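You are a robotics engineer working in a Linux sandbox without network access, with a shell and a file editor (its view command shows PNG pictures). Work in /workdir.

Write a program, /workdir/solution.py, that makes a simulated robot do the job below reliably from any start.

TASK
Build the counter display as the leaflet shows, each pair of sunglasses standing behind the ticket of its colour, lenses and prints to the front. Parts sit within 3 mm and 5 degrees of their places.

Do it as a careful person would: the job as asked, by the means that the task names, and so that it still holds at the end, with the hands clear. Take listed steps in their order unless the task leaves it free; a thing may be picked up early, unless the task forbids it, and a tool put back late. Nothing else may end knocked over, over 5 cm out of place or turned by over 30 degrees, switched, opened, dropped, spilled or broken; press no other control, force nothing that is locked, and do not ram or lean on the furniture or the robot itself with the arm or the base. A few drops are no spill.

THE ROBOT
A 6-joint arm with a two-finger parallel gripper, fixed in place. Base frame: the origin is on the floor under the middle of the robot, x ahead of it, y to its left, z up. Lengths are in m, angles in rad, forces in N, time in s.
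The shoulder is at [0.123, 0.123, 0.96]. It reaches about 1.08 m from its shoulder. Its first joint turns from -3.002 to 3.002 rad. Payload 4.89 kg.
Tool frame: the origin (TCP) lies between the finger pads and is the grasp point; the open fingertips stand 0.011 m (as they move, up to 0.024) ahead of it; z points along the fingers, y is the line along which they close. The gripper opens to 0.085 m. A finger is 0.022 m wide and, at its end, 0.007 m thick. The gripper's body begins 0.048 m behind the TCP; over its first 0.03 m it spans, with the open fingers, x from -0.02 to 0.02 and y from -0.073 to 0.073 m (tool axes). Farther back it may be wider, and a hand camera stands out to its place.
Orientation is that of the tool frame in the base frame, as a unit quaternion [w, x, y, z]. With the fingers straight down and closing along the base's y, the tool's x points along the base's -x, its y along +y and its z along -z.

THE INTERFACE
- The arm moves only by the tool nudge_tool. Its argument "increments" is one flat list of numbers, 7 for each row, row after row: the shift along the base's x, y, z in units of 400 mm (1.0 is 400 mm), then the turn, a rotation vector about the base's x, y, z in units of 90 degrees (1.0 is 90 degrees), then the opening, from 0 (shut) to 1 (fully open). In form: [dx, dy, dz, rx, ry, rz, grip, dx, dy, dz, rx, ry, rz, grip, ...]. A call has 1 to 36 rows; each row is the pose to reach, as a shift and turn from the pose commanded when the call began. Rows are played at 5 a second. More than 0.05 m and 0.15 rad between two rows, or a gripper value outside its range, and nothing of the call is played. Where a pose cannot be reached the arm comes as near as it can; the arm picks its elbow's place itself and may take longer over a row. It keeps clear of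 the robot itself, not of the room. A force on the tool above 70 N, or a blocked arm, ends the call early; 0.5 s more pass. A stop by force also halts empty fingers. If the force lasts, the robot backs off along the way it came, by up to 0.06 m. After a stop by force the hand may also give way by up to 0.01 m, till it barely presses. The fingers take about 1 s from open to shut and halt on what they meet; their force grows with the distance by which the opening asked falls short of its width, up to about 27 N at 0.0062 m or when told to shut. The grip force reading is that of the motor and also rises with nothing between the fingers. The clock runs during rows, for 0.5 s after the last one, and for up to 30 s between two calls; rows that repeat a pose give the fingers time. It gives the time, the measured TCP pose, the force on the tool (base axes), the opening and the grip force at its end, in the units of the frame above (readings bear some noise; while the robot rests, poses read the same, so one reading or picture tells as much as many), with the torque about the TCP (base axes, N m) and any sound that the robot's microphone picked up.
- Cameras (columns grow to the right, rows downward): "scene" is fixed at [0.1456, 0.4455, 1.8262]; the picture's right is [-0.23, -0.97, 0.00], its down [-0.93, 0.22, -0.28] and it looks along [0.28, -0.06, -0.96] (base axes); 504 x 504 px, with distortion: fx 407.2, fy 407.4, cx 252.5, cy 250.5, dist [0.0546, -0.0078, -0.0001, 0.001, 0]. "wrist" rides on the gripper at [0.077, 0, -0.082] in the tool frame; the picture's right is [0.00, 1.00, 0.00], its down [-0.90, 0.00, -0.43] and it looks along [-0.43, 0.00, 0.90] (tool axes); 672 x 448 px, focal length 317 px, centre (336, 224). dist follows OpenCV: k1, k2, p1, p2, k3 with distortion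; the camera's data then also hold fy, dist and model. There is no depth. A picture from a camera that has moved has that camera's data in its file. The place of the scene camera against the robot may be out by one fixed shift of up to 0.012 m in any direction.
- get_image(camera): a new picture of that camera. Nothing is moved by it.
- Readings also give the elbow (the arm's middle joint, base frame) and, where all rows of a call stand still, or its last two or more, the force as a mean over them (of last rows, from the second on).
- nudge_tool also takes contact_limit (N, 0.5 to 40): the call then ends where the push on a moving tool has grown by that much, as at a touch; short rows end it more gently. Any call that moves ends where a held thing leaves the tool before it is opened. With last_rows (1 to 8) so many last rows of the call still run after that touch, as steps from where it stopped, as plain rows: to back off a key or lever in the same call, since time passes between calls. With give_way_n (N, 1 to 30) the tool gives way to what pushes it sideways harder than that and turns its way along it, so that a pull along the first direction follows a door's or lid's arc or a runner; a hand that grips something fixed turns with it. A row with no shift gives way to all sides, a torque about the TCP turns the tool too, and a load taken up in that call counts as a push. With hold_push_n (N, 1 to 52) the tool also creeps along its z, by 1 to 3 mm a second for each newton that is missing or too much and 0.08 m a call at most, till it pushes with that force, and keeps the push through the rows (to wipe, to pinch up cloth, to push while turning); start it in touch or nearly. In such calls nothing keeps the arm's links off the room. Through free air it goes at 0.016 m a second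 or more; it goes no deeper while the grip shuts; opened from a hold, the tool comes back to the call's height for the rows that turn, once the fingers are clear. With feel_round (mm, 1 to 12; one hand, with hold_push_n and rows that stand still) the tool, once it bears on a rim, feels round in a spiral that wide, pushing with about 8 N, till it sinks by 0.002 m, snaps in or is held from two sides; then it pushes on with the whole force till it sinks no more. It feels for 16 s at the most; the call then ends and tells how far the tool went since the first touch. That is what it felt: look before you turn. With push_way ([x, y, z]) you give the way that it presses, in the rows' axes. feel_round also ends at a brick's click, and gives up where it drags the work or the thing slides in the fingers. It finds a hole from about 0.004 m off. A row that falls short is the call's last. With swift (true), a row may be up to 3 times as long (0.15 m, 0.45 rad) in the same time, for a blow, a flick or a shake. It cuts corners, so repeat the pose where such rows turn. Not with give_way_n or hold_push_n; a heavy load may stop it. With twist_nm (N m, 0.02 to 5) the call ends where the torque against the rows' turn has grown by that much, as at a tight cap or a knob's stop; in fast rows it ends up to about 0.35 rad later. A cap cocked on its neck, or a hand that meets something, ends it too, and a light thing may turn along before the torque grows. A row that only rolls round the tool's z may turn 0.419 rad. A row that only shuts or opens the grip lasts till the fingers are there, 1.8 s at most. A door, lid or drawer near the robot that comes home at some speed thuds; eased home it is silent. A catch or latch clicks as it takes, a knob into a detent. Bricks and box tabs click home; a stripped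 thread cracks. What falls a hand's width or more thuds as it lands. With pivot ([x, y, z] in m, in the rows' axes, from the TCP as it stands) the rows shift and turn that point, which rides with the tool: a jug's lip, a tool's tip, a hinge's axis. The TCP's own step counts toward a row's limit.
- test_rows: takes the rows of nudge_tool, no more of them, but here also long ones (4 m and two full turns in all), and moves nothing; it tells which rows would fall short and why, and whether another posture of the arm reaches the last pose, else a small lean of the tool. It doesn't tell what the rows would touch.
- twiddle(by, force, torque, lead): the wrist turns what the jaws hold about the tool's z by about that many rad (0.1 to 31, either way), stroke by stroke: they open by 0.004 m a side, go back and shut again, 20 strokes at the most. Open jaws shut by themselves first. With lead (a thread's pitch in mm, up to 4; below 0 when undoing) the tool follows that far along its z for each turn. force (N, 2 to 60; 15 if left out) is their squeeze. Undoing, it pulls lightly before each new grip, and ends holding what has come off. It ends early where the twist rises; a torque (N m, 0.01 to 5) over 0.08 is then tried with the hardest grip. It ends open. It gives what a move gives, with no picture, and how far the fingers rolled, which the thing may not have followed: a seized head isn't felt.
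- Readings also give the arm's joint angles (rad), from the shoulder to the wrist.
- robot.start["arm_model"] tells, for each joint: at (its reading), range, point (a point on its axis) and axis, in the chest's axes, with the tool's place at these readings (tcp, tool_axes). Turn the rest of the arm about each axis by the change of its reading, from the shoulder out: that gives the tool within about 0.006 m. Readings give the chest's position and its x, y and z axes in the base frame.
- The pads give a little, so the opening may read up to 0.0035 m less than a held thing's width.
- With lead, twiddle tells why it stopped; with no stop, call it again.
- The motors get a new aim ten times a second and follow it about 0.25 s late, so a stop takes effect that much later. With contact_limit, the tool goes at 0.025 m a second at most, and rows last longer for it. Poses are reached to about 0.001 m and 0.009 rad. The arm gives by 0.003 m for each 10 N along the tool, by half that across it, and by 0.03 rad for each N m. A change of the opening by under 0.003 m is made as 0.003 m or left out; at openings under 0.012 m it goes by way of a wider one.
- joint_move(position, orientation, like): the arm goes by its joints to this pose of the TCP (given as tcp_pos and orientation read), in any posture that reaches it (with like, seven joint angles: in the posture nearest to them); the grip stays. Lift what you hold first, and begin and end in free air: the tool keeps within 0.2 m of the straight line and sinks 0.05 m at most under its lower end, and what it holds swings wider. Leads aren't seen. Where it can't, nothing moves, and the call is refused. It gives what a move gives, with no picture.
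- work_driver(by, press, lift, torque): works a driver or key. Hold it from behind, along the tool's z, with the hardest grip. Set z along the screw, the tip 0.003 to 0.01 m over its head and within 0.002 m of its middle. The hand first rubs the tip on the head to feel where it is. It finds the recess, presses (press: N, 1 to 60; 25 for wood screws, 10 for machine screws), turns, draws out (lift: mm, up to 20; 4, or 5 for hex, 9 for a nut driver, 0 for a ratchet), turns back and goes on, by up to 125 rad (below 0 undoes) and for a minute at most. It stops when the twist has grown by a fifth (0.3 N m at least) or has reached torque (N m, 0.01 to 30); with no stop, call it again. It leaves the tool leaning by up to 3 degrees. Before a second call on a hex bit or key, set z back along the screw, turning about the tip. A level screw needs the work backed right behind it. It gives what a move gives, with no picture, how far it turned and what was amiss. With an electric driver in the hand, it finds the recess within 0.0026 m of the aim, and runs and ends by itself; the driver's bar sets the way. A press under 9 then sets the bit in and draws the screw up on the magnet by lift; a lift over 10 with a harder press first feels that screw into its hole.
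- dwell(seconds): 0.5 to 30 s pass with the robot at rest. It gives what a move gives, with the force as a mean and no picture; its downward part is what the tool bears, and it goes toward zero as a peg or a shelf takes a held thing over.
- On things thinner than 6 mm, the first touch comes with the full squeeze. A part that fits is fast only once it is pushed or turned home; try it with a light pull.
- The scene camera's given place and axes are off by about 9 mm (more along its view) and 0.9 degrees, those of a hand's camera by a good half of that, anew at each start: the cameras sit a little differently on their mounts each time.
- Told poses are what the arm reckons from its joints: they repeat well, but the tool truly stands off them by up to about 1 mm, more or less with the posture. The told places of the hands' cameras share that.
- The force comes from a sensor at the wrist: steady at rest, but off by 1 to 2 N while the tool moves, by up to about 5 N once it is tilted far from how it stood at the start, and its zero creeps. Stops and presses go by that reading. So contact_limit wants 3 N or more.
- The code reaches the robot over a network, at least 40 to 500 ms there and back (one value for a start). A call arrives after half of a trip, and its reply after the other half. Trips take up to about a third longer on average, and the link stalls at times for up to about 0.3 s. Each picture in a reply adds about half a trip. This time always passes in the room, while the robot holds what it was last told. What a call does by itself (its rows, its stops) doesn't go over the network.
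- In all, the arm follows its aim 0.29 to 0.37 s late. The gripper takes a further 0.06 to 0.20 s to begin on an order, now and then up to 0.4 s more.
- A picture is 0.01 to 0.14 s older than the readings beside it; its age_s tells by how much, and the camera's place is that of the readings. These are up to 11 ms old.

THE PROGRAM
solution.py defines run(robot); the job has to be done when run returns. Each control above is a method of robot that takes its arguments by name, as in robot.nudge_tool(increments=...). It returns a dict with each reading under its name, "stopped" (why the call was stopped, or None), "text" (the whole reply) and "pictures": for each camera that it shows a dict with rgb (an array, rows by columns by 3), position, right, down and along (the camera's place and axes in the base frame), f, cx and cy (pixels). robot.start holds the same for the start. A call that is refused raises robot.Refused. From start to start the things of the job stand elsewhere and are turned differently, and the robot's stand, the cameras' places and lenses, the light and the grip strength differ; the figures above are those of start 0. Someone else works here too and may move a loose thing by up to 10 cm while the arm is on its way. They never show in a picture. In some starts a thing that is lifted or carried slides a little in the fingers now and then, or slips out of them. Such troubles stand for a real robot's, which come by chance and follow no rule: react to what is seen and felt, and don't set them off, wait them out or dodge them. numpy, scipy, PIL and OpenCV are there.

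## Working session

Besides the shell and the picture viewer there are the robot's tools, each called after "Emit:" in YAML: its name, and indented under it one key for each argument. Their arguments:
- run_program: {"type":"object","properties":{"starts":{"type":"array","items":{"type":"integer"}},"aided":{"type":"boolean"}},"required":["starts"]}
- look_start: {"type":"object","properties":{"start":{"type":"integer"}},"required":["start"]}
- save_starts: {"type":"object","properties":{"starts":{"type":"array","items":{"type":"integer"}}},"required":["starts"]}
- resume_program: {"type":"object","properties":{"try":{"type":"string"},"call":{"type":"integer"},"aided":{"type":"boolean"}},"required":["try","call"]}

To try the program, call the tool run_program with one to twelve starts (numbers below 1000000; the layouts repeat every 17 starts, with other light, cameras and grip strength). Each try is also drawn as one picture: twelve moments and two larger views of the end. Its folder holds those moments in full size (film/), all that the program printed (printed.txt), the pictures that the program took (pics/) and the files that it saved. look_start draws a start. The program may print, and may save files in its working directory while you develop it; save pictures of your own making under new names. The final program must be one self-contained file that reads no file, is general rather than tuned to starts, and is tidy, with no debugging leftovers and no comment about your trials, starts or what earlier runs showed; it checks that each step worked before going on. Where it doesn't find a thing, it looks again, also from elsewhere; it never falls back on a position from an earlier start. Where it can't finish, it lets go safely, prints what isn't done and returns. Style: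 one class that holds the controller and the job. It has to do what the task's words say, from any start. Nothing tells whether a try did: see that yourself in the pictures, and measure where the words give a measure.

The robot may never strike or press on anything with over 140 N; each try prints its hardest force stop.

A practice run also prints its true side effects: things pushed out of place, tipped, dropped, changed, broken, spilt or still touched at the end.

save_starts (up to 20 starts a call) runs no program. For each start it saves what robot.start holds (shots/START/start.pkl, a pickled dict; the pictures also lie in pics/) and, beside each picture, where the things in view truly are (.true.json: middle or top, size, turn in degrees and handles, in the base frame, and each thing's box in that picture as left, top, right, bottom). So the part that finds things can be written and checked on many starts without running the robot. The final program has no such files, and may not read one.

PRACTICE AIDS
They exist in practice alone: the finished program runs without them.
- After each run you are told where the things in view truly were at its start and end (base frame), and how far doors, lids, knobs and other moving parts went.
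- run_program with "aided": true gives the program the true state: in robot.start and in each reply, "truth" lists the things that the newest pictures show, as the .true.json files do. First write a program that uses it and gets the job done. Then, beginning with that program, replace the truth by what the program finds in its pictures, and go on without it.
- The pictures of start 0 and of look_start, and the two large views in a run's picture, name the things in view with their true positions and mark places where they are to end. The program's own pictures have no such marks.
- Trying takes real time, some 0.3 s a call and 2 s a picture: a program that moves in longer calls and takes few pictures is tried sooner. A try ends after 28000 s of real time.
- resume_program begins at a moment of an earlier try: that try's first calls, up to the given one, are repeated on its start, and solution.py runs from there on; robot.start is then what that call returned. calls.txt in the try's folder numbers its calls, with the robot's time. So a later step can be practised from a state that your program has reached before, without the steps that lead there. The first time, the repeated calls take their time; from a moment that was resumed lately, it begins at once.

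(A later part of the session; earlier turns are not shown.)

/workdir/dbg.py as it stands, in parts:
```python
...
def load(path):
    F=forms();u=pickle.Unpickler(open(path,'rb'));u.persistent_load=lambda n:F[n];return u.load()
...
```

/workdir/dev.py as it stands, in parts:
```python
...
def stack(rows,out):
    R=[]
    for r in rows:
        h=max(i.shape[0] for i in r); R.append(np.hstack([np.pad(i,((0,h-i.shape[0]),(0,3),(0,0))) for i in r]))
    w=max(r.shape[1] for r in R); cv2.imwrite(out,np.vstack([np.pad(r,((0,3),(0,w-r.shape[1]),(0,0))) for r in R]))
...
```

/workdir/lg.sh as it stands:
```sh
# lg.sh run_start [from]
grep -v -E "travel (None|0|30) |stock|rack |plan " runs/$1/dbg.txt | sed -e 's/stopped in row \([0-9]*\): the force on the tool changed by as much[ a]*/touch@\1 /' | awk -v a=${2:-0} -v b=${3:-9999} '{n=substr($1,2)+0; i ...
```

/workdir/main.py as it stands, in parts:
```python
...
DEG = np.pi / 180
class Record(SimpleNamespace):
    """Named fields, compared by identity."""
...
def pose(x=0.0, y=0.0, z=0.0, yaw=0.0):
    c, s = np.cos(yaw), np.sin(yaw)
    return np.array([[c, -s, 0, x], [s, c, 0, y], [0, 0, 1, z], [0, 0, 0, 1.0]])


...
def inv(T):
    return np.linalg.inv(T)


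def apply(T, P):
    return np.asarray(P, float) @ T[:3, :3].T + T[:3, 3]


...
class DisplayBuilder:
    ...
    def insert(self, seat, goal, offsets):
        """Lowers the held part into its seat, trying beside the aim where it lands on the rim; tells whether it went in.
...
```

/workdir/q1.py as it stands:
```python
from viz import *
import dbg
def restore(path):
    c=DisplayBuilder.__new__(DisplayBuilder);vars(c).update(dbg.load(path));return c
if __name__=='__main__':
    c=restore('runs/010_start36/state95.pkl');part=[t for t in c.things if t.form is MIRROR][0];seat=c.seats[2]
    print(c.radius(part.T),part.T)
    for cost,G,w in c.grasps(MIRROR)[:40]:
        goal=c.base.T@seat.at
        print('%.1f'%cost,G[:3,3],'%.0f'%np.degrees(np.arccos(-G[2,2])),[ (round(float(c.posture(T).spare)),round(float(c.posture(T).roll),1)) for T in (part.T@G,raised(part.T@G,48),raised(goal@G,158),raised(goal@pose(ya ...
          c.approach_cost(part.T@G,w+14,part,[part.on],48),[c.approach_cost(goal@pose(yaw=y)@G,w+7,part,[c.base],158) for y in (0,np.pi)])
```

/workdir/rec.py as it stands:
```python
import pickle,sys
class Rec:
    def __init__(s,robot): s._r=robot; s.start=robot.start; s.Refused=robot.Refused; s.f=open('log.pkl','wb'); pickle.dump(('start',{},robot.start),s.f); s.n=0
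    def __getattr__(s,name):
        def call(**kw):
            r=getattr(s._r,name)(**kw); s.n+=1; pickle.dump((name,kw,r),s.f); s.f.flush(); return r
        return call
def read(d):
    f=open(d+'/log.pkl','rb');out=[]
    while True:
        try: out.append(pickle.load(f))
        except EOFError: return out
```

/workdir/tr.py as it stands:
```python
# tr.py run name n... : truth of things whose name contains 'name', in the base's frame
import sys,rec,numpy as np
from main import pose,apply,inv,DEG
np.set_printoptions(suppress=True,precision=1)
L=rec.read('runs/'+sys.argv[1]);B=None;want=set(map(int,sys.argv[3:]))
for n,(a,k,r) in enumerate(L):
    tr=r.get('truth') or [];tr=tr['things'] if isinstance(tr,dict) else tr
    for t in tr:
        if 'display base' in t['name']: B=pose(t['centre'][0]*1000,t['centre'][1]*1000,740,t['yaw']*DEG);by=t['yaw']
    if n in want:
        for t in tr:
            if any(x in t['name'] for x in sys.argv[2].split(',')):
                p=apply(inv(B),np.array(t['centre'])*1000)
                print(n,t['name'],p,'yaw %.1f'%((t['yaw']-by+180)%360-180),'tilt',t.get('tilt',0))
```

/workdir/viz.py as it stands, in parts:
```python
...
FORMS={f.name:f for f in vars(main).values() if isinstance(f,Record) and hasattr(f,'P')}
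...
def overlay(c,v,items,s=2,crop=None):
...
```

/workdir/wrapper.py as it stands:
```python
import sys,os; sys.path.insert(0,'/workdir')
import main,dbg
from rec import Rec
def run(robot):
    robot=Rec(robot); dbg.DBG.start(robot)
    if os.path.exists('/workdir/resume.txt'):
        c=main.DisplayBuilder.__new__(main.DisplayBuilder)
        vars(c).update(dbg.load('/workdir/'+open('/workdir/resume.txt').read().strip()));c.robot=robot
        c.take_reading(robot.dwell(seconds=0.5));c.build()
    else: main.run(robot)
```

Emit:
run_program:
  starts: [51,52,53,54,55,56,57,58]
  aided: true

```text
start 51: the program ran to its end; ended at 1270 s after 541 calls; force stops 0; side effects: none; picture: runs/019_start51/film.png
truly, at the start (base frame, m): display base middle [0.502, 0.635, 0.751], turned -46.0 degrees; short post middle [0.904, 0.444, 0.763], turned 64.0 degrees; display cradle middle [0.144, 0.652, 0.751], turned 128.0 degrees; blue ticket middle [0.368, 0.41, 0.757], turned -52.0 degrees; blue sunglasses middle [0.699, 0.359, 0.764], turned -47.0 degrees; short post middle [0.495, 0.35, 0.763], turned 111.0 degrees; display cradle middle [0.191, 0.722, 0.751], turned -44.0 degrees; yellow ticket middle [0.331, 0.457, 0.757], turned -52.0 degrees; yellow sunglasses middle [0.725, 0.447, 0.764], turned -24.0 degrees; tall post middle [0.77, 0.206, 0.794], turned -39.0 degrees; display cradle middle [0.264, 0.787, 0.751], turned -45.0 degrees; pink ticket middle [0.294, 0.504, 0.757], turned -52.0 degrees; pink sunglasses middle [0.595, 0.216, 0.764], turned 106.0 degrees; tall post middle [0.802, 0.244, 0.794], turned -39.0 degrees; display cradle middle [0.377, 0.88, 0.751], turned 63.0 degrees; green ticket middle [0.405, 0.363,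 0.757], turned -52.0 degrees
truly, at the end (base frame, m): display base middle [0.502, 0.635, 0.751], turned -46.0 degrees; display cradle middle [0.399, 0.653, 0.793], turned -45.0 degrees; blue ticket middle [0.384, 0.639, 0.809], turned -45.0 degrees; blue sunglasses middle [0.403, 0.658, 0.822], turned -46.0 degrees; display cradle middle [0.518, 0.532, 0.793], turned -45.0 degrees; yellow ticket middle [0.504, 0.519, 0.809], turned -45.0 degrees; yellow sunglasses middle [0.523, 0.536, 0.822], turned -45.0 degrees; tall post middle [0.454, 0.707, 0.794], turned -45.0 degrees; display cradle middle [0.57, 0.582, 0.843], turned -45.0 degrees; pink ticket middle [0.436, 0.69, 0.859], turned -46.0 degrees; pink sunglasses middle [0.454, 0.707, 0.872], turned -46.0 degrees; tall post middle [0.574, 0.586, 0.794], turned 44.0 degrees; display cradle middle [0.45, 0.703, 0.843], turned -46.0 degrees; green ticket middle [0.555, 0.568, 0.859], turned -46.0 degrees; green sunglasses middle [0.574, 0.585, 0.872], turned -45.0 degrees; grooved upright middle [0.502, 0.741, 0.829], turned 135.0 degrees

start 52: the program ran to its end; ended at 1151 s after 550 calls; force stops 0; side effects: none; picture: runs/019_start52/film.png
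truly, at the start (base frame, m): display base middle [0.661, 0.541, 0.751], turned -48.0 degrees; short post middle [0.916, 0.009, 0.763], turned -103.0 degrees; display cradle middle [0.294, 0.584, 0.751], turned 142.0 degrees; blue ticket middle [0.557, 0.323, 0.757], turned -38.0 degrees; blue sunglasses middle [0.861, 0.281, 0.764], turned -44.0 degrees; short post middle [0.83, 0.162, 0.763], turned -104.0 degrees; display cradle middle [0.349, 0.692, 0.751], turned -41.0 degrees; yellow ticket middle [0.51, 0.36, 0.757], turned -38.0 degrees; yellow sunglasses middle [0.944, 0.339, 0.764], turned -15.0 degrees; tall post middle [0.897, 0.12, 0.794], turned -42.0 degrees; display cradle middle [0.462, 0.748, 0.751], turned -55.0 degrees; pink ticket middle [0.463, 0.397, 0.757], turned -38.0 degrees; pink sunglasses middle [0.677, 0.16, 0.764], turned -47.0 degrees; tall post middle [0.93, 0.157, 0.794], turned -42.0 degrees; display cradle middle [0.478, 0.928, 0.751], turned -32.0 degrees; green ticket middle [0.604, 0.286, 0.757], turned -38.0 degrees
truly, at the end (base frame, m): display base middle [0.64, 0.523, 0.751], turned -48.0 degrees; display cradle middle [0.651, 0.419, 0.793], turned -48.0 degrees; blue ticket middle [0.522, 0.531, 0.809], turned -48.0 degrees; blue sunglasses middle [0.541, 0.548, 0.822], turned -47.0 degrees; display cradle middle [0.59, 0.592, 0.843], turned -48.0 degrees; yellow ticket middle [0.636, 0.406, 0.809], turned -48.0 degrees; yellow sunglasses middle [0.655, 0.422, 0.822], turned -48.0 degrees; tall post middle [0.595, 0.596, 0.794], turned -48.0 degrees; display cradle middle [0.537, 0.544, 0.793], turned -48.0 degrees; pink ticket middle [0.575, 0.579, 0.859], turned -47.0 degrees; pink sunglasses middle [0.595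, 0.595, 0.872], turned -48.0 degrees; tall post middle [0.709, 0.471, 0.794], turned 42.0 degrees; display cradle middle [0.705, 0.467, 0.843], turned -48.0 degrees; green ticket middle [0.69, 0.454, 0.859], turned -48.0 degrees; green sunglasses middle [0.709, 0.471, 0.872], turned -48.0 degrees; grooved upright middle [0.644, 0.628, 0.829], turned -47.0 degrees

start 53: the program ran to its end; ended at 1109 s after 554 calls; force stops 0; side effects: none; picture: runs/019_start53/film.png
truly, at the start (base frame, m): display base middle [0.573, 0.646, 0.751], turned -40.0 degrees; short post middle [0.87, 0.245, 0.763], turned -169.0 degrees; display cradle middle [0.149, 0.735, 0.751], turned -44.0 degrees; blue ticket middle [0.396, 0.455, 0.757], turned -38.0 degrees; blue sunglasses middle [0.737, 0.419, 0.764], turned -48.0 degrees; short post middle [0.823, 0.164, 0.763], turned -64.0 degrees; display cradle middle [0.26, 0.738, 0.751], turned -38.0 degrees; yellow ticket middle [0.348, 0.491, 0.757], turned -38.0 degrees; yellow sunglasses middle [0.824, 0.503, 0.764], turned -51.0 degrees; tall post middle [0.768, 0.272, 0.794], turned -44.0 degrees; display cradle middle [0.33, 0.826, 0.751], turned -63.0 degrees; pink ticket middle [0.301, 0.528, 0.757], turned -38.0 degrees; pink sunglasses middle [0.577, 0.272, 0.764], turned -75.0 degrees; tall post middle [0.803, 0.308, 0.794], turned -44.0 degrees; display cradle middle [0.428, 0.945, 0.751], turned 35.0 degrees; green ticket middle [0.443, 0.418, 0.757], turned -38.0 degrees
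truly, at the end (base frame, m): display base middle [0.545, 0.613, 0.751], turned -40.0 degrees; display cradle middle [0.57, 0.511, 0.793], turned -39.0 degrees; blue ticket middle [0.426, 0.604, 0.809], turned -40.0 degrees; blue sunglasses middle [0.441, 0.623, 0.822], turned -40.0 degrees; display cradle middle [0.617, 0.566, 0.843], turned -40.0 degrees; yellow ticket middle [0.558, 0.496, 0.809], turned -40.0 degrees; yellow sunglasses middle [0.574, 0.515, 0.822], turned -40.0 degrees; tall post middle [0.49, 0.679, 0.794], turned -40.0 degrees; display cradle middle [0.439, 0.619, 0.793], turned -40.0 degrees; pink ticket middle [0.473, 0.66, 0.859], turned -39.0 degrees; pink sunglasses middle [0.489, 0.679, 0.872], turned -39.0 degrees; tall post middle [0.62, 0.57, 0.794], turned -130.0 degrees; display cradle middle [0.486, 0.675, 0.843], turned -39.0 degrees; green ticket middle [0.604, 0.551, 0.859], turned -40.0 degrees; green sunglasses middle [0.62, 0.571, 0.872], turned -39.0 degrees; grooved upright middle [0.534, 0.717, 0.829], turned 140.0 degrees

start 54: the program ran to its end; ended at 1216 s after 644 calls; force stops 0; side effects: none; picture: runs/019_start54/film.png
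truly, at the start (base frame, m): display base middle [0.568, 0.59, 0.751], turned -46.0 degrees; short post middle [0.546, 0.404, 0.763], turned -129.0 degrees; display cradle middle [0.217, 0.665, 0.751], turned -38.0 degrees; blue ticket middle [0.41, 0.414, 0.757], turned -44.0 degrees; blue sunglasses middle [0.769, 0.342, 0.764], turned -50.0 degrees; short post middle [0.962, 0.45, 0.763], turned 154.0 degrees; display cradle middle [0.282, 0.722, 0.751], turned -50.0 degrees; yellow ticket middle [0.367, 0.455, 0.757], turned -44.0 degrees; yellow sunglasses middle [0.816, 0.422, 0.764], turned -48.0 degrees; tall post middle [0.784, 0.189, 0.794], turned -44.0 degrees; display cradle middle [0.341, 0.785, 0.751], turned -43.0 degrees; pink ticket middle [0.323, 0.497, 0.757], turned -44.0 degrees; pink sunglasses middle [0.627, 0.241, 0.764], turned -8.0 degrees; tall post middle [0.819, 0.225, 0.794], turned -44.0 degrees; display cradle middle [0.455, 0.868, 0.751], turned -147.0 degrees; green ticket middle [0.454, 0.373, 0.757], turned -44.0 degrees
truly, at the end (base frame, m): display base middle [0.568, 0.59, 0.751], turned -46.0 degrees; display cradle middle [0.583, 0.486, 0.793], turned -45.0 degrees; blue ticket middle [0.45, 0.594, 0.809], turned -45.0 degrees; blue sunglasses middle [0.468, 0.612, 0.822], turned -45.0 degrees; display cradle middle [0.464, 0.608, 0.793], turned -46.0 degrees; yellow ticket middle [0.569, 0.472, 0.809], turned -45.0 degrees; yellow sunglasses middle [0.587, 0.49, 0.822], turned -46.0 degrees; tall post middle [0.52, 0.662, 0.794], turned -46.0 degrees; display cradle middle [0.516, 0.657, 0.843], turned -46.0 degrees; pink ticket middle [0.502, 0.644, 0.859], turned -46.0 degrees; pink sunglasses middle [0.521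, 0.661, 0.872], turned -46.0 degrees; tall post middle [0.639, 0.54, 0.794], turned 44.0 degrees; display cradle middle [0.635, 0.536, 0.843], turned -45.0 degrees; green ticket middle [0.621, 0.522, 0.859], turned -46.0 degrees; green sunglasses middle [0.641, 0.538, 0.872], turned -45.0 degrees; grooved upright middle [0.568, 0.695, 0.829], turned 135.0 degrees

start 55: the program ran to its end; ended at 1182 s after 567 calls; force stops 0; side effects: none; picture: runs/019_start55/film.png
truly, at the start (base frame, m): display base middle [0.668, 0.539, 0.751], turned -47.0 degrees; short post middle [0.664, 0.276, 0.763], turned -137.0 degrees; display cradle middle [0.259, 0.683, 0.751], turned 141.0 degrees; blue ticket middle [0.508, 0.391, 0.757], turned -38.0 degrees; blue sunglasses middle [0.835, 0.301, 0.764], turned -45.0 degrees; short post middle [0.898, 0.465, 0.763], turned -3.0 degrees; display cradle middle [0.358, 0.555, 0.751], turned 60.0 degrees; yellow ticket middle [0.46, 0.428, 0.757], turned -38.0 degrees; yellow sunglasses middle [0.868, 0.343, 0.764], turned -47.0 degrees; tall post middle [0.926, 0.153, 0.794], turned -30.0 degrees; display cradle middle [0.392, 0.712, 0.751], turned -44.0 degrees; pink ticket middle [0.413, 0.465, 0.757], turned -38.0 degrees; pink sunglasses middle [0.633, 0.232, 0.764], turned -42.0 degrees; tall post middle [0.951, 0.196, 0.794], turned -30.0 degrees; display cradle middle [0.471, 0.816, 0.751], turned 30.0 degrees; green ticket middle [0.555, 0.353, 0.757], turned -38.0 degrees
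truly, at the end (base frame, m): display base middle [0.644, 0.517, 0.751], turned -47.0 degrees; display cradle middle [0.542, 0.537, 0.793], turned -47.0 degrees; blue ticket middle [0.527, 0.524, 0.809], turned -47.0 degrees; blue sunglasses middle [0.547, 0.542, 0.822], turned -48.0 degrees; display cradle middle [0.658, 0.413, 0.793], turned -47.0 degrees; yellow ticket middle [0.644, 0.4, 0.809], turned -47.0 degrees; yellow sunglasses middle [0.663, 0.417, 0.822], turned -47.0 degrees; tall post middle [0.598, 0.59, 0.794], turned -47.0 degrees; display cradle middle [0.71, 0.462, 0.843], turned -47.0 degrees; pink ticket middle [0.58, 0.573, 0.859], turned -47.0 degrees; pink sunglasses middle [0.6, 0.592, 0.872], turned -46.0 degrees; tall post middle [0.714, 0.466, 0.794], turned 43.0 degrees; display cradle middle [0.594, 0.586, 0.843], turned -47.0 degrees; green ticket middle [0.695, 0.449, 0.859], turned -47.0 degrees; green sunglasses middle [0.715, 0.468, 0.872], turned -47.0 degrees; grooved upright middle [0.648, 0.622, 0.829], turned -47.0 degrees
Not done: header  no grasp was found for the header

start 56: the program ran to its end; ended at 1043 s after 526 calls; force stops 0; side effects: none; picture: runs/019_start56/film.png
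truly, at the start (base frame, m): display base middle [0.797, 0.038, 0.751], turned -90.0 degrees; short post middle [0.679, -0.248, 0.763], turned -113.0 degrees; display cradle middle [0.572, 0.382, 0.751], turned 93.0 degrees; blue ticket middle [0.558, 0.064, 0.757], turned -84.0 degrees; blue sunglasses middle [0.746, -0.235, 0.764], turned -90.0 degrees; short post middle [0.841, -0.206, 0.763], turned 98.0 degrees; display cradle middle [0.674, 0.336, 0.751], turned -90.0 degrees; yellow ticket middle [0.551, 0.124, 0.757], turned -84.0 degrees; yellow sunglasses middle [0.926, -0.234, 0.764], turned -123.0 degrees; tall post middle [0.706, -0.405, 0.794], turned -83.0 degrees; display cradle middle [0.766, 0.375, 0.751], turned -83.0 degrees; pink ticket middle [0.545, 0.183, 0.757], turned -84.0 degrees; pink sunglasses middle [0.579, -0.161, 0.764], turned -90.0 degrees; tall post middle [0.756, -0.399, 0.794], turned -83.0 degrees; display cradle middle [0.926, 0.374, 0.751], turned -167.0 degrees; green ticket middle [0.564, 0.004, 0.757], turned -84.0 degrees
truly, at the end (base frame, m): display base middle [0.797, 0.038, 0.751], turned -90.0 degrees; display cradle middle [0.735, -0.047, 0.793], turned -90.0 degrees; blue ticket middle [0.717, 0.124, 0.809], turned -90.0 degrees; blue sunglasses middle [0.743, 0.123, 0.822], turned -90.0 degrees; display cradle middle [0.807, 0.123, 0.843], turned -91.0 degrees; yellow ticket middle [0.715, -0.047, 0.809], turned -91.0 degrees; yellow sunglasses middle [0.741, -0.048, 0.822], turned -90.0 degrees; tall post middle [0.813, 0.123, 0.794], turned -90.0 degrees; display cradle middle [0.736, 0.123, 0.793], turned -90.0 degrees; pink ticket middle [0.788, 0.123, 0.859], turned -91.0 degrees; pink sunglasses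 middle [0.814, 0.122, 0.872], turned -91.0 degrees; tall post middle [0.812, -0.048, 0.794], turned 0.0 degrees; display cradle middle [0.962, 0.463, 0.751], turned -166.0 degrees; green ticket middle [0.564, 0.004, 0.757], turned -84.0 degrees; green sunglasses middle [0.632, -0.149, 0.764], turned -92.0 degrees; grooved upright middle [0.871, 0.112, 0.829], turned 89.0 degrees
Not done: cradle  the cradle cannot be drawn within reach
Not done: ticket green 
Not done: sunglasses green

start 57: the program ran to its end; ended at 1090 s after 556 calls; force stops 0; side effects: none; picture: runs/019_start57/film.png
truly, at the start (base frame, m): display base middle [0.561, 0.522, 0.751], turned -45.0 degrees; short post middle [0.647, 0.299, 0.763], turned -81.0 degrees; display cradle middle [0.217, 0.601, 0.751], turned 127.0 degrees; blue ticket middle [0.462, 0.322, 0.757], turned -50.0 degrees; blue sunglasses middle [0.779, 0.276, 0.764], turned -53.0 degrees; short post middle [0.683, 0.12, 0.763], turned -121.0 degrees; display cradle middle [0.282, 0.663, 0.751], turned -44.0 degrees; yellow ticket middle [0.424, 0.368, 0.757], turned -50.0 degrees; yellow sunglasses middle [0.828, 0.355, 0.764], turned -51.0 degrees; tall post middle [0.835, 0.144, 0.794], turned -40.0 degrees; display cradle middle [0.36, 0.717, 0.751], turned -51.0 degrees; pink ticket middle [0.386, 0.414, 0.757], turned -50.0 degrees; pink sunglasses middle [0.608, 0.189, 0.764], turned 98.0 degrees; tall post middle [0.867, 0.182, 0.794], turned -40.0 degrees; display cradle middle [0.556, 0.862, 0.751], turned -162.0 degrees; green ticket middle [0.501, 0.276, 0.757], turned -50.0 degrees
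truly, at the end (base frame, m): display base middle [0.561, 0.522, 0.751], turned -45.0 degrees; display cradle middle [0.509, 0.589, 0.843], turned -45.0 degrees; blue ticket middle [0.444, 0.524, 0.809], turned -44.0 degrees; blue sunglasses middle [0.462, 0.543, 0.822], turned -45.0 degrees; display cradle middle [0.579, 0.418, 0.793], turned -45.0 degrees; yellow ticket middle [0.565, 0.404, 0.809], turned -45.0 degrees; yellow sunglasses middle [0.583, 0.422, 0.822], turned -45.0 degrees; tall post middle [0.513, 0.593, 0.794], turned -45.0 degrees; display cradle middle [0.458, 0.538, 0.793], turned -44.0 degrees; pink ticket middle [0.495, 0.576, 0.859], turned -45.0 degrees; pink sunglasses middle [0.514, 0.593, 0.872], turned -45.0 degrees; tall post middle [0.633, 0.473, 0.794], turned 45.0 degrees; display cradle middle [0.629, 0.469, 0.843], turned -45.0 degrees; green ticket middle [0.615, 0.455, 0.859], turned -45.0 degrees; green sunglasses middle [0.633, 0.474, 0.872], turned -45.0 degrees; grooved upright middle [0.56, 0.627, 0.829], turned 135.0 degrees

start 58: the program ran to its end; ended at 1014 s after 529 calls; force stops 0; side effects: none; picture: runs/019_start58/film.png
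truly, at the start (base frame, m): display base middle [0.565, 0.52, 0.751], turned -44.0 degrees; short post middle [0.708, 0.115, 0.763], turned -164.0 degrees; display cradle middle [0.203, 0.6, 0.751], turned -41.0 degrees; blue ticket middle [0.444, 0.348, 0.757], turned -39.0 degrees; blue sunglasses middle [0.765, 0.285, 0.764], turned 142.0 degrees; short post middle [0.655, 0.119, 0.763], turned -134.0 degrees; display cradle middle [0.258, 0.663, 0.751], turned -45.0 degrees; yellow ticket middle [0.397, 0.386, 0.757], turned -39.0 degrees; yellow sunglasses middle [0.872, 0.357, 0.764], turned -71.0 degrees; tall post middle [0.862, 0.13, 0.794], turned -50.0 degrees; display cradle middle [0.343, 0.716, 0.751], turned -52.0 degrees; pink ticket middle [0.35, 0.423, 0.757], turned -39.0 degrees; pink sunglasses middle [0.582, 0.2, 0.764], turned -33.0 degrees; tall post middle [0.9, 0.163, 0.794], turned -50.0 degrees; display cradle middle [0.437, 0.878, 0.751], turned -118.0 degrees; green ticket middle [0.491, 0.311, 0.757], turned -39.0 degrees
truly, at the end (base frame, m): display base middle [0.565, 0.52, 0.751], turned -44.0 degrees; display cradle middle [0.46, 0.533, 0.793], turned -44.0 degrees; blue ticket middle [0.446, 0.518, 0.808], turned -44.0 degrees; blue sunglasses middle [0.464, 0.535, 0.822], turned -44.0 degrees; display cradle middle [0.584, 0.417, 0.793], turned -43.0 degrees; yellow ticket middle [0.571, 0.402, 0.809], turned -43.0 degrees; yellow sunglasses middle [0.588, 0.422, 0.822], turned -44.0 degrees; tall post middle [0.515, 0.59, 0.794], turned -44.0 degrees; display cradle middle [0.511, 0.586, 0.843], turned -44.0 degrees; pink ticket middle [0.497, 0.572, 0.859], turned -44.0 degrees; pink sunglasses middle [0.516,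 0.59, 0.872], turned -44.0 degrees; tall post middle [0.638, 0.473, 0.794], turned 46.0 degrees; display cradle middle [0.634, 0.469, 0.843], turned -43.0 degrees; green ticket middle [0.62, 0.455, 0.859], turned -43.0 degrees; green sunglasses middle [0.638, 0.474, 0.872], turned -44.0 degrees; grooved upright middle [0.562, 0.625, 0.829], turned -44.0 degrees
```

```bash
cd /workdir; python3 sm.py 019 | cut -c1-420
```

```text
== 019_start51 
  #483 sunglasses pink ins  | #487 SETBACK the sunglasses is no longer where it was
  #487 sunglasses pink ins 1 | #489 moved? sunglasses pink 0.23 680 (53.8)
  #511 sunglasses green ins 1 | #541 NOTE final ticket blue [-85.0 -81.5] | #541 NOTE final ticket yellow [85.0 -81.5]
  truth n=15 bad=0 
== 019_start52 
   ins  | #35 draw 30.5 10 -1
  #306 cradle ins -0 | #308 draw 113 30 -1
  #445 sunglasses blue ins 1 | #470 placed cradle 699 (0.84 0.67 [-0.20 1.08 0.07] [0.47 -0.06 0.09]) (0.76 0.72 [-0.10 1.74 1.41] [7.05 0.37 0.15])
  #521 sunglasses green ins 0 | #550 NOTE final cradle None [-85.0 -62.0] | #550 NOTE final ticket blue [-85.0 -81.5] | #550 NOTE final ticket yellow [85.0 -81.5]
  truth n=15 bad=0 
== 019_start53 
   ins  | #35 draw 46.0 10 -1
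  #292 cradle ins -1 | #304 slid x-0.2 z-0.3 r1 g0.75
  #518 sunglasses green ins  | #522 SETBACK the sunglasses is no longer where it was
  #522 sunglasses green ins 1 | #524 moved? sunglasses green 0.00 0 (58.9) | #554 NOTE final tall post None [-85.0 16.0]
  truth n=15 bad=1 blue sunglasses [-1. -3.  0.] yaw0 tilt1
== 019_start54 
  #35 upright ins 17 17 17 1 | 
  #145 header ins  | #158 SETBACK the header left the fingers
  #158 header ins -0 | #165 NOTE recover ((0.94 0.53 None [-0.27 3.10 -0.38] 0.04))
  #520 sunglasses yellow ins  | #529 SETBACK the sunglasses left the fingers
  #529 sunglasses yellow ins 1 | #536 NOTE recover ((0.71 0.48 None [-4.50 11.4 0.05] 0.02)) | #560 placed cradle 668 (0.85 0.64 [-0.16 0.56 -0.03] [0.27 0.28 0.20]) (0.78 0.70 [-0.14 1.21 1.18] [7.68 0.36 0.34])
  #560 sunglasses pink ins 1 | #574 slid x0.7 z-0.6 r0 g0.78
  #583 sunglasses green ins 4 4 1 | #613 slidJ x-0.3 z-0.1 r5 g0.65 | #631 placed sunglasses 1181 (0.79 0.51 [3.32 0.73 0.81] [-0.18 0.06 0.70]) (0.78 0.50 [3.41 0.66 0.95] [-0.43 0.10 0.73]) | #631 SETBACK the sunglasses does not sit right
  #631 sunglasses green ins  | #638 NOTE recover ((0.69 0.49 base [-0.63 0.07 0.16] 0.20) (0.74 0.49 base [0.19 -0.16 0.99] 0.53) (0.74 0.50 base [0.16 -0.16 0.95] 0.42)) | #644 NOTE final cradle None [85.0 -62.0] | #644 NOTE final ticket blue [-85.0 -81.5] | #644 NOTE final sunglasses green [85.0 16.0]
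  truth n=15 bad=0 
== 019_start55 Not done: header  no grasp was found for the header
   ins  | #35 draw 33.7 10 -1
  #43 upright ins 1 | #55 slid x0.2 z1.8 r0 g0.87
  #119 header ins  | #123 SETBACK no grasp was found for the header
  #123 header ins  | #127 SETBACK no grasp was found for the header
  #127 header ins  | #131 SETBACK no grasp was found for the header
  #131 header ins  | #135 SETBACK no grasp was found for the header
  #135 header ins  | #139 SETBACK no grasp was found for the header
  #139 tall post ins 0 | #151 slid x0.1 z1.4 r-0 g0.90
  #433 sunglasses blue ins 0 | #445 slid x1.0 z1.0 r1 g0.73
  #509 sunglasses green ins 1 | #534 placed cradle 894 (0.64 0.59 [-0.19 0.38 0.33] [-0.11 0.28 0.05]) (0.66 0.65 [-0.53 1.40 0.04] [5.46 2.20 0.32]) | #534 placed sunglasses 1262 (0.55 0.30 [-0.15 -0.31 0.87] [-0.24 -0.01 2.16]) (0.77 0.50 [0.18 -3.23 0.80] [0.77 0.07 0.99]) | #534 SETBACK the sunglasses does not sit right
  #534 sunglasses green ins 0 | #541 NOTE recover ((0.54 0.39 base [0.07 1.94 0.22] 0.47) (0.67 0.48 base [-0.12 0.85 0.50] 1.35) (0.67 0.49 base [-0.17 0.75 0.65] 1.31)) | #561 placed cradle 913 (0.64 0.65 [-0.19 1.52 0.13] [5.87 2.28 -0.19]) (0.73 0.66 [-0.01 1.51 1.91] [5.56 1.47 -0.06]) | #567 NOTE final ticket blue [-85.0 -81.5] | #567 NOTE final ticket yellow [85.0 -81.5]
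  truth n=15 bad=1 pink sunglasses [0. 3. 0.] yaw1 tilt0
== 019_start56 Not done: cradle  the cradle cannot be drawn within reach | Not done: ticket green  | Not done: sunglasses green
  #35 upright ins 1 | #45 slid x-0.1 z15.7 r-0 g0.78
  #132 tall post ins  | #141 SETBACK the tall post left the fingers
  #141 tall post ins 0 | #148 NOTE recover ((0.89 0.64 post rack [0.83 -0.40 -0.17] 0.40) (0.92 0.64 post rack [0.75 -0.11 -0.32] 0.20) (0.92 0.64 post rack [0.75 -0.10 -0.32] 0.20) (0.91 0.64 post rack [0.75 -0.11 -0.32] 0.2
  #194 short post ins  | #203 SETBACK the short post left the fingers
  #203 short post ins 0 | #210 NOTE recover ((0.81 0.57 None [0.57 0.56 -0.03] 0.03))
  #327 cradle ins  | #331 SETBACK the cradle is no longer where it was
  #331 cradle ins  | #333 moved? cradle None 0.00 667 (95.7) | #333 SETBACK the cradle cannot be drawn within reach
  #333 cradle ins  | #335 SETBACK the cradle cannot be drawn within reach
  #335 cradle ins  | #337 SETBACK the cradle cannot be drawn within reach
  #337 cradle ins  | #339 SETBACK the cradle cannot be drawn within reach
  #442 sunglasses yellow ins 1 | #467 placed sunglasses 1299 (0.82 0.51 [4.07 1.44 1.19] [-0.41 0.04 -1.63]) (0.84 0.50 [4.24 1.44 1.93] [-0.43 0.96 -1.63]) | #467 SETBACK the sunglasses does not sit right
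  #467 sunglasses yellow ins 1 | #474 NOTE recover ((0.51 0.38 base [-1.45 -0.32 -0.10] 0.50) (0.77 0.50 base [-0.05 0.93 0.91] 0.58) (0.68 0.49 base [-2.06 1.04 4.95] 3.98))
  #496 sunglasses pink ins 1 | #526 NOTE final ticket blue [-85.0 -81.5]
  truth n=15 bad=3 display cradle [-340.  155.  -92.] yaw-76 tilt0; green ticket [ -51. -152.  -52.] yaw6 tilt0; green sunglasses [ 102. -109.  -58.] yaw-2 tilt0
== 019_start57 
  #80 mirror ins 150 1 | 
  #451 sunglasses blue ins 1 | #477 placed cradle 787 (0.71 0.60 [-0.35 0.99 0.38] [0.23 0.11 0.47]) (0.74 0.65 [-0.30 1.76 1.92] [7.72 0.22 0.42])
  #525 sunglasses green ins 1 | #556 NOTE final cradle None [-85.0 -62.0] | #556 NOTE final ticket blue [-85.0 -81.5]
  truth n=15 bad=0 
== 019_start58 
  #425 sunglasses blue ins 1 | #449 placed cradle 806 (0.68 0.55 [-0.53 -0.70 -0.51] [0.86 0.06 -0.01]) (0.61 0.62 [-0.53 -0.39 1.39] [8.84 -0.34 0.03])
  #499 sunglasses green ins 1 | #529 NOTE final cradle None [-85.0 -62.0] | #529 NOTE final ticket blue [-85.0 -81.5] | #529 NOTE final sunglasses blue [-85.0 -56.0]
  truth n=15 bad=3 display cradle [ 0. -2.  0.] yaw0 tilt3; blue ticket [ 1. -3. -1.] yaw0 tilt3; blue sunglasses [ 2. -3.  0.] yaw0 tilt3
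```

```bash
cd /workdir && cat > t12.py <<'E'
# per pair of sunglasses: insert line, placed offsets, truth relative to its cradle
import sys,glob,re,numpy as np,rec
from main import pose,apply,inv,DEG
for d in [d for a in sys.argv[1:] for d in sorted(glob.glob('runs/'+a+'*'))]:
    L=rec.read(d);print(d[5:]);cur=None
    for l in open(d+'/dbg.txt'):
        w=l.split()
        if '=====' in l: cur=w[3] if w[2]=='sunglasses' else None;s='  %s %-6s'%(w[0],cur)
        if not cur: continue
        v=[float(x) for x in re.findall(r'-?\d+\.?\d*',l)]
        if w[1]=='grasp': s+=' g(x%.0f z%.0f t%.0f)'%(v[2],v[4],v[5])
        if w[1]=='gripped': s+=' gap%.1f'%v[1]
        if w[1]=='anchor': s+=' anc(%.1f %.1f)'%(v[3],v[4])
        if w[1]=='carrier': s+=' cr(%.1f %.1f)'%(v[3],v[4])
        if w[1]=='insert': s+=' ins %.1f F%.1f (%.1f %.1f)'%(v[3],v[6],v[7],v[8])
        if w[1]=='placed' and w[2]=='sunglasses':
            n=int(v[0]);tr=L[n][2].get('truth') or [];tr=tr['things'] if isinstance(tr,dict) else tr
            g=[t for t in tr if t['name']==cur+' sunglasses'];s+=' seen %.2f(%.1f %.1f %.1f) free %.2f(%.1f %.1f %.1f)'%(v[3],*v[4:7],v[11],*v[12:15])
            if g:
                g=g[0];c=min([t for t in tr if 'cradle' in t['name']],key=lambda t:np.linalg.norm(np.subtract(t['centre'],g['centre'])))
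                p=apply(inv(pose(*np.array(c['centre'])*1000,c['yaw']*DEG)),np.array(g['centre'])*1000)-(0,6,29)
                s+=' TRUE (%.1f %.1f) tilt %s/%s'%(p[0],p[1],g.get('tilt',0),c.get('tilt',0))
            print(s);cur=None
E
python3 t12.py 019
```

```text
019_start51
  #436 blue   g(x-31 z52 t24) gap22.1 anc(0.4 -0.6) cr(0.2 0.8) ins 0.5 F-0.2 (-0.1 -0.1) seen 0.50(-0.8 0.5 0.6) free 0.50(-0.7 0.5 0.7) TRUE (-0.7 0.4) tilt 1/1
  #459 yellow g(x-31 z52 t24) gap22.1 anc(0.1 -0.6) cr(-0.7 0.9) ins 0.9 F-0.2 (0.3 0.1) seen 0.48(0.3 1.6 0.6) free 0.48(0.4 1.6 1.1) TRUE (0.7 0.4) tilt 0/0
  #487 pink   g(x-31 z52 t24) gap22.1 anc(0.3 0.3) cr(0.6 0.6) ins 0.8 F-0.9 (0.2 0.0) seen 0.42(0.3 0.4 0.4) free 0.43(0.2 0.4 0.4) TRUE (-0.1 -0.3) tilt 0/0
  #511 green  g(x31 z52 t24) gap25.3 anc(-0.7 0.0) cr(-0.0 0.1) ins 0.7 F0.3 (0.0 -0.3) seen 0.47(1.0 -0.2 0.7) free 0.47(1.0 -0.3 1.3)
019_start52
  #445 blue   g(x-31 z52 t24) gap22.0 anc(0.0 -0.7) cr(0.1 0.2) ins 1.3 F-0.2 (-0.4 -0.8) seen 0.53(-0.6 -0.1 0.8) free 0.51(-0.5 -0.1 1.1) TRUE (-0.3 -0.4) tilt 0/0
  #470 yellow g(x-31 z52 t24) gap22.0 anc(0.2 -0.4) cr(-0.7 0.4) ins 1.1 F0.6 (0.1 -0.2) seen 0.52(-0.0 0.3 0.7) free 0.51(-0.1 0.3 0.9) TRUE (0.4 -1.0) tilt 0/0
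  #495 pink   g(x-31 z52 t24) gap22.4 anc(-0.2 0.2) cr(1.1 0.2) ins 1.9 F0.5 (0.4 -0.2) seen 0.45(1.5 -0.3 -0.3) free 0.46(1.3 -0.2 0.2) TRUE (1.1 -0.3) tilt 0/0
  #521 green  g(x31 z52 t24) gap25.1 anc(-0.6 0.1) cr(-1.1 0.3) ins 0.5 F1.0 (0.2 -0.1) seen 0.51(-0.0 0.4 0.8) free 0.51(-0.0 0.4 1.0)
019_start53
  #446 blue   g(x29 z52 t16) gap25.2 anc(0.1 -0.0) cr(-0.6 -0.5) ins 1.2 F2.0 (-0.1 -0.2) seen 0.55(-1.4 -1.9 0.5) free 0.55(-1.5 -1.8 0.8) TRUE (-1.0 -1.7) tilt 1/1
  #469 yellow g(x-31 z52 t24) gap22.0 anc(0.3 -0.5) cr(-0.2 0.7) ins 1.9 F-0.1 (0.1 -0.0) seen 0.53(0.4 0.2 0.2) free 0.53(0.4 0.2 0.7) TRUE (0.6 -0.4) tilt 0/0
  #492 pink   g(x-31 z52 t24) gap22.0 anc(0.4 -0.3) cr(0.6 0.8) ins 1.2 F-0.2 (-0.0 -0.3) seen 0.49(0.4 0.3 0.5) free 0.49(0.3 0.3 0.8) TRUE (-0.2 -1.0) tilt 0/0
  #522 green  g(x31 z52 t24) gap25.2 anc(-0.1 0.0) cr(-0.7 0.6) ins 0.8 F1.9 (0.0 -0.4) seen 0.50(-0.6 -0.1 0.8) free 0.52(-0.5 -0.1 0.9)
019_start54
  #496 blue   g(x-31 z52 t24) gap22.1 anc(-0.0 -0.5) cr(-0.3 0.6) ins 1.2 F0.7 (-0.0 0.2) seen 0.53(-0.8 1.0 0.6) free 0.52(-0.8 1.0 0.9) TRUE (-0.1 -0.3) tilt 0/0
  #529 yellow g(x-29 z52 t16) gap22.1 anc(0.1 -0.2) cr(-0.8 0.5) ins 1.0 F0.6 (-0.0 0.2) seen 0.51(-0.5 0.3 0.4) free 0.51(-0.6 0.2 0.5) TRUE (0.0 -0.3) tilt 0/0
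  #560 pink   g(x-31 z52 t24) gap22.1 anc(-0.3 0.1) cr(0.4 0.3) ins 1.2 F0.5 (0.1 0.6) seen 0.46(1.8 0.6 0.9) free 0.46(1.8 0.6 1.0) TRUE (0.6 0.4) tilt 0/0
  #583 green  g(x31 z52 t24) gap25.3 anc(0.3 0.2) cr(-0.1 0.3) ins 3.6 F-0.3 (-0.8 0.2) cr(-0.1 0.1) ins 3.6 F0.1 (-0.3 0.2) cr(-0.2 0.4) ins 0.7 F-0.5 (-0.1 0.4) seen 0.51(3.3 0.7 0.8) free 0.50(3.4 0.7 0.9)
  #631 green  seen 0.52(-0.6 1.0 0.9) free 0.52(-0.6 1.1 1.1)
019_start55
  #433 blue   g(x-31 z52 t24) gap22.0 anc(-0.2 -0.5) cr(0.5 0.7) ins 0.5 F0.6 (0.3 0.2) seen 0.50(-0.0 1.2 1.1) free 0.51(0.1 1.2 1.2) TRUE (-0.2 1.1) tilt 0/0
  #458 yellow g(x-31 z52 t24) gap22.0 anc(0.0 -0.5) cr(0.1 -0.1) ins 0.4 F0.9 (0.2 0.5) seen 0.49(0.6 0.6 0.9) free 0.49(0.6 0.6 1.0) TRUE (0.5 0.4) tilt 0/0
  #484 pink   g(x0 z53 t0) gap23.9 anc(-0.2 0.3) cr(0.6 0.0) ins -0.0 F0.6 (-0.5 0.3) seen 0.35(-0.1 1.7 1.1) free 0.46(-0.1 3.0 1.1) TRUE (-0.3 2.5) tilt 0/0
  #509 green  g(x0 z53 t0) gap23.9 anc(0.3 0.4) cr(-0.0 0.9) ins 0.6 F0.0 (0.6 0.9) seen 0.30(-0.1 -0.3 0.9) free 0.50(0.2 -3.2 0.8)
  #534 green  g(x0 z53 t0) gap23.9 anc(0.1 0.2) cr(-1.3 2.6) ins 0.5 F0.9 (-0.2 -0.5) seen 0.48(-0.7 2.3 0.8) free 0.50(-0.8 2.3 1.0)
019_start56
  #419 blue   g(x-31 z52 t24) gap22.1 anc(0.2 0.1) cr(-0.3 1.4) ins 0.8 F0.8 (-0.1 0.7) seen 0.54(0.0 1.3 0.7) free 0.54(0.1 1.3 0.7) TRUE (0.0 1.0) tilt 0/0
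  #442 yellow g(x0 z53 t0) gap24.0 anc(-0.0 -0.3) cr(0.8 -0.3) ins 1.4 F1.7 (0.5 0.3) seen 0.51(4.1 1.4 1.2) free 0.50(4.2 1.4 1.9) TRUE (4.0 2.0) tilt 0/0
  #467 yellow g(x0 z53 t0) gap24.0 anc(0.2 -0.2) cr(0.6 0.9) ins 1.0 F2.7 (0.5 0.4) seen 0.50(1.4 1.1 0.9) free 0.50(1.1 1.0 1.7) TRUE (1.0 0.0) tilt 0/0
  #496 pink   g(x-31 z52 t24) gap22.1 anc(-0.4 -0.3) cr(0.7 -0.3) ins 1.2 F2.1 (-0.1 0.7) seen 0.46(0.9 0.7 1.1) free 0.48(0.9 0.7 1.5) TRUE (0.9 1.0) tilt 0/0
019_start57
  #451 blue   g(x-31 z52 t24) gap22.0 anc(-0.0 -0.3) cr(-0.2 0.8) ins 0.6 F-0.4 (-0.3 0.7) seen 0.51(-0.8 1.6 0.7) free 0.52(-0.8 1.6 0.9) TRUE (-0.6 0.4) tilt 0/0
  #477 yellow g(x-31 z52 t24) gap22.0 anc(0.1 0.1) cr(0.0 0.5) ins 0.9 F-0.2 (-0.2 0.2) seen 0.51(0.4 0.8 1.1) free 0.51(0.4 0.7 1.3) TRUE (0.0 -0.3) tilt 0/0
  #500 pink   g(x-31 z52 t24) gap22.0 anc(0.2 -0.2) cr(0.6 1.0) ins 1.1 F0.2 (-0.3 0.2) seen 0.46(0.9 1.1 1.2) free 0.44(0.9 1.1 1.4) TRUE (0.7 0.4) tilt 0/0
  #525 green  g(x31 z52 t24) gap25.2 anc(0.1 0.4) cr(-0.6 0.6) ins 0.6 F0.9 (0.1 0.2) seen 0.51(-0.6 0.7 0.9) free 0.52(-0.6 0.6 0.9)
019_start58
  #425 blue   g(x-31 z52 t24) gap21.9 anc(-0.3 0.0) cr(0.4 0.4) ins 0.7 F3.3 (0.4 -0.1) seen 0.39(1.5 -0.8 0.1) free 0.54(1.5 -2.5 0.5) TRUE (1.5 -1.8) tilt 3/3
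  #449 yellow g(x-31 z52 t24) gap21.9 anc(0.3 -0.2) cr(-0.6 0.9) ins 0.6 F0.5 (0.1 0.3) seen 0.52(-0.3 0.9 0.0) free 0.52(-0.3 0.9 0.1) TRUE (-0.5 0.4) tilt 0/0
  #475 pink   g(x-31 z52 t24) gap21.9 anc(0.0 0.1) cr(1.0 0.6) ins 1.0 F1.7 (-0.0 0.3) seen 0.46(1.3 0.5 0.2) free 0.47(1.2 0.5 0.3) TRUE (0.8 0.4) tilt 0/0
  #499 green  g(x31 z52 t24) gap25.2 anc(0.1 0.2) cr(-0.5 0.4) ins 0.7 F0.7 (-0.0 -0.0) seen 0.50(-0.5 0.5 0.7) free 0.51(-0.4 0.4 1.2)
```

```bash
cd /workdir && sh lg.sh 019_start55 484 534 | grep -v "align\|travel" | cut -c1-170; python3 tr.py 019_start55 "pink sun,green sun" 496 498 500 507 509 521 523 525 532 534
```

```text
#484 base 0.77 177 [-0.23 -0.34 0.31] 0.06
#484 placed cradle 756 (0.70 0.66 [0.08 0.29 0.59] [0.29 0.18 -0.36]) (0.76 0.67 [-0.02 1.23 1.88] [5.63 -0.42 -0.44])
#484 placed sunglasses 1328 (0.74 0.49 [0.60 0.59 0.86] [0.06 -0.02 -0.32]) (0.73 0.49 [0.59 0.55 1.00] [-0.03 -0.08 -0.33])
#484 ===== sunglasses pink [-85.0 16.0 108.0]
#486 grasp 8.41 [0.00 -1.25 53.2] 0.00 45.5
#488 pregrasp 0.85 716 [0.48 0.06 0.18] [-0.00 0.00 0.05]
#491 gripped 23.9 23.5 [-0.20 -0.40 0.30] [0.23 0.42 -0.45]
#492 anchor 0.81 648 [-0.23 0.29 0.02] -0.08
#494 held sunglasses  (0.41 0.80 [0.12 0.02 -0.13] -0.05) 
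#496 held sunglasses  (0.41 0.71 [0.20 0.10 -0.46] 0.11) 
#498 held sunglasses  (0.42 0.74 [0.25 0.09 -0.40] 0.02) 
#498 base 0.85 120 [0.16 -0.14 -0.09] -0.32
#498 carrier cradle 0.99 218 [0.55 0.01 0.84] [-0.14 0.03 0.31]
#504 insert (0 0) -0.00 [-0.50 -0.80 0.60] [-0.51 0.29 -0.00]
#509 base 0.86 239 [0.08 -0.26 0.12] -0.05
#509 placed cradle 821 (0.78 0.64 [0.52 0.07 0.57] [0.11 0.06 0.10]) (0.76 0.66 [0.59 0.94 2.07] [5.42 0.19 0.14])
#509 placed sunglasses 1299 (0.47 0.35 [-0.10 1.71 1.12] [-0.05 0.00 2.15]) (0.69 0.46 [-0.07 2.97 1.13] [0.18 -0.13 0.79])
#509 ===== sunglasses green [85.0 16.0 108.0]
#511 grasp 8.42 [0.00 -1.25 53.2] 0.00 45.5
#513 pregrasp 0.84 720 [-0.11 0.09 0.35] [-0.00 0.00 0.05]
#516 gripped 23.9 23.5 [-0.30 -0.80 0.20] [0.55 -0.50 0.07]
#517 anchor 0.77 643 [0.35 0.36 0.01] 0.02
#519 held sunglasses  (0.48 0.75 [0.05 0.07 -0.24] 0.15) 
#521 held sunglasses  (0.41 0.74 [0.04 0.03 -0.10] 0.08) 
#523 held sunglasses  (0.43 0.75 [0.02 0.01 -0.12] 0.05) 
#523 base 0.59 34 [0.04 0.30 0.07] 0.06
#523 carrier cradle 0.96 210 [-0.01 0.89 0.57] [-0.28 0.24 0.25]
#529 insert (0 0) 0.60 [-0.40 -0.80 0.00] [0.61 0.86 0.60]
#534 base 0.59 140 [0.21 -0.16 0.05] 0.03
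#534 placed cradle 894 (0.64 0.59 [-0.19 0.38 0.33] [-0.11 0.28 0.05]) (0.66 0.65 [-0.53 1.40 0.04] [5.46 2.20 0.32])
#534 NOTE cradle off
#534 placed sunglasses 1262 (0.55 0.30 [-0.15 -0.31 0.87] [-0.24 -0.01 2.16]) (0.77 0.50 [0.18 -3.23 0.80] [0.77 0.07 0.99])
#534 NOTE askew
#534 SETBACK the sunglasses does not sit right
#534 ===== sunglasses green [85.0 16.0 108.0]
496 pink sunglasses [-84.   15.5 165. ] yaw 0.0 tilt 0
498 pink sunglasses [-84.8  16.1 145. ] yaw 0.0 tilt 0
500 pink sunglasses [-84.8  16.1 140. ] yaw 0.0 tilt 0
507 pink sunglasses [-84.9  19.  132. ] yaw 1.0 tilt 0
509 pink sunglasses [-84.9  19.  132. ] yaw 1.0 tilt 0
521 pink sunglasses [-84.9  19.  132. ] yaw 1.0 tilt 0
523 pink sunglasses [-84.9  19.  132. ] yaw 1.0 tilt 0
525 pink sunglasses [-84.9  19.  132. ] yaw 1.0 tilt 0
532 pink sunglasses [-84.9  19.  132. ] yaw 1.0 tilt 0
534 pink sunglasses [-84.9  19.  132. ] yaw 1.0 tilt 0
```

```bash
cd /workdir && python3 t12.py 016 017 018 | grep -v "t24\|t16" | cut -c1-200; cat > solution.py <<'E'
import sys,os; sys.path.insert(0,'/workdir')
import numpy as np
def run(robot):
    def show(tag):
        r=robot.get_image(camera='wrist');tr=r['truth'];tr=tr['things'] if isinstance(tr,dict) else tr
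        print(tag,[(t['centre'],t['yaw'],t.get('tilt')) for t in tr if t['name']=='pink sunglasses'])
    show('held')
    for o in (24,27,31):
        r=robot.nudge_tool(increments=[0,0,0,0,0,0,o/85]*3);show('open %d gap %.1f'%(o,r['finger_gap']*1000))
    for k in range(4):
        r=robot.nudge_tool(increments=[0,0,7/400,0,0,0,31/85]*3);show('up')
E
```

```text
016_start40Traceback (most recent call last):
  File "/workdir/t12.py", line 18, in <module>
    g=[t for t in tr if t['name']==cur+' sunglasses'];s+=' seen %.2f(%.1f %.1f %.1f) free %.2f(%.1f %.1f %.1f)'%(v[3],*v[4:7],v[11],*v[12:15])
                                                                                                                              ~^^^^
IndexError: list index out of range
```

Emit:
resume_program:
  try: "019_start55"
  call: 504
  aided: true

```text
start 55: the program ran to its end; ended at 1069 s after 15 calls; force stops 0; side effects: none; picture: runs/020_start55/film.png
truly, at the start (base frame, m): display base middle [0.668, 0.539, 0.751], turned -47.0 degrees; short post middle [0.664, 0.276, 0.763], turned -137.0 degrees; display cradle middle [0.259, 0.683, 0.751], turned 141.0 degrees; blue ticket middle [0.508, 0.391, 0.757], turned -38.0 degrees; blue sunglasses middle [0.835, 0.301, 0.764], turned -45.0 degrees; short post middle [0.898, 0.465, 0.763], turned -3.0 degrees; display cradle middle [0.358, 0.555, 0.751], turned 60.0 degrees; yellow ticket middle [0.46, 0.428, 0.757], turned -38.0 degrees; yellow sunglasses middle [0.868, 0.343, 0.764], turned -47.0 degrees; tall post middle [0.926, 0.153, 0.794], turned -30.0 degrees; display cradle middle [0.392, 0.712, 0.751], turned -44.0 degrees; pink ticket middle [0.413, 0.465, 0.757], turned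 -38.0 degrees; pink sunglasses middle [0.633, 0.232, 0.764], turned -42.0 degrees; tall post middle [0.951, 0.196, 0.794], turned -30.0 degrees; display cradle middle [0.471, 0.816, 0.751], turned 30.0 degrees; green ticket middle [0.555, 0.353, 0.757], turned -38.0 degrees
truly, at the end (base frame, m): display base middle [0.644, 0.517, 0.751], turned -47.0 degrees; display cradle middle [0.542, 0.537, 0.793], turned -47.0 degrees; blue ticket middle [0.527, 0.524, 0.809], turned -47.0 degrees; blue sunglasses middle [0.547, 0.542, 0.822], turned -48.0 degrees; display cradle middle [0.658, 0.413, 0.793], turned -47.0 degrees; yellow sunglasses middle [0.663, 0.417, 0.822], turned -47.0 degrees; tall post middle [0.598, 0.59, 0.794], turned -47.0 degrees; display cradle middle [0.71, 0.462, 0.843], turned -47.0 degrees; pink ticket middle [0.58, 0.573, 0.859], turned -47.0 degrees; pink sunglasses middle [0.6, 0.591, 0.872], turned -47.0 degrees; display cradle middle [0.594, 0.586, 0.843], turned -47.0 degrees; green ticket middle [0.696, 0.449, 0.859], turned -46.0 degrees; green sunglasses middle [0.775, 0.227, 0.764], turned -79.0 degrees; grooved upright middle [0.648, 0.622, 0.829], turned -47.0 degrees; grooved upright middle [0.749, 0.512, 0.829], turned -47.0 degrees; acrylic mirror middle [0.698, 0.568, 0.831], turned 133.0 degrees
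held [([0.598, 0.59, 0.872], -47.0, 0)]
open 24 gap 23.9 [([0.598, 0.59, 0.872], -47.0, 1)]
open 27 gap 26.7 [([0.599, 0.591, 0.872], -47.0, 1)]
open 31 gap 30.7 [([0.6, 0.591, 0.872], -47.0, 0)]
up [([0.6, 0.591, 0.872], -47.0, 0)]
up [([0.6, 0.591, 0.872], -47.0, 0)]
up [([0.6, 0.591, 0.872], -47.0, 0)]
up [([0.6, 0.591, 0.872], -47.0, 0)]
```

```bash
cd /workdir && cp wrapper.py solution.py && cat > t13.py <<'E'
from q1 import *
d='runs/'+sys.argv[1];n=int(sys.argv[2]);form=sys.argv[3];idx=[int(a) for a in sys.argv[4].split(',')]
c,V,F,L=load(d,set(range(n-6,n+1)))
fs=[f for f in F if f['n']==n and f['form']==form];print(len(fs),fs[0]['views'])
ims=[[overlay(c,V[v],[(FORMS[form],fs[i]['T'],[Record(form=FORMS[a],T=T) for a,T in fs[i]['others']])],float(sys.argv[5]),12) for v in fs[0]['views'][-int(sys.argv[6]):]] for i in idx]
stack(ims,'v/a.png')
E
python3 t13.py 019_start57 477 cradle 0,1 3 1
```

```text
3 [474, 477]
```

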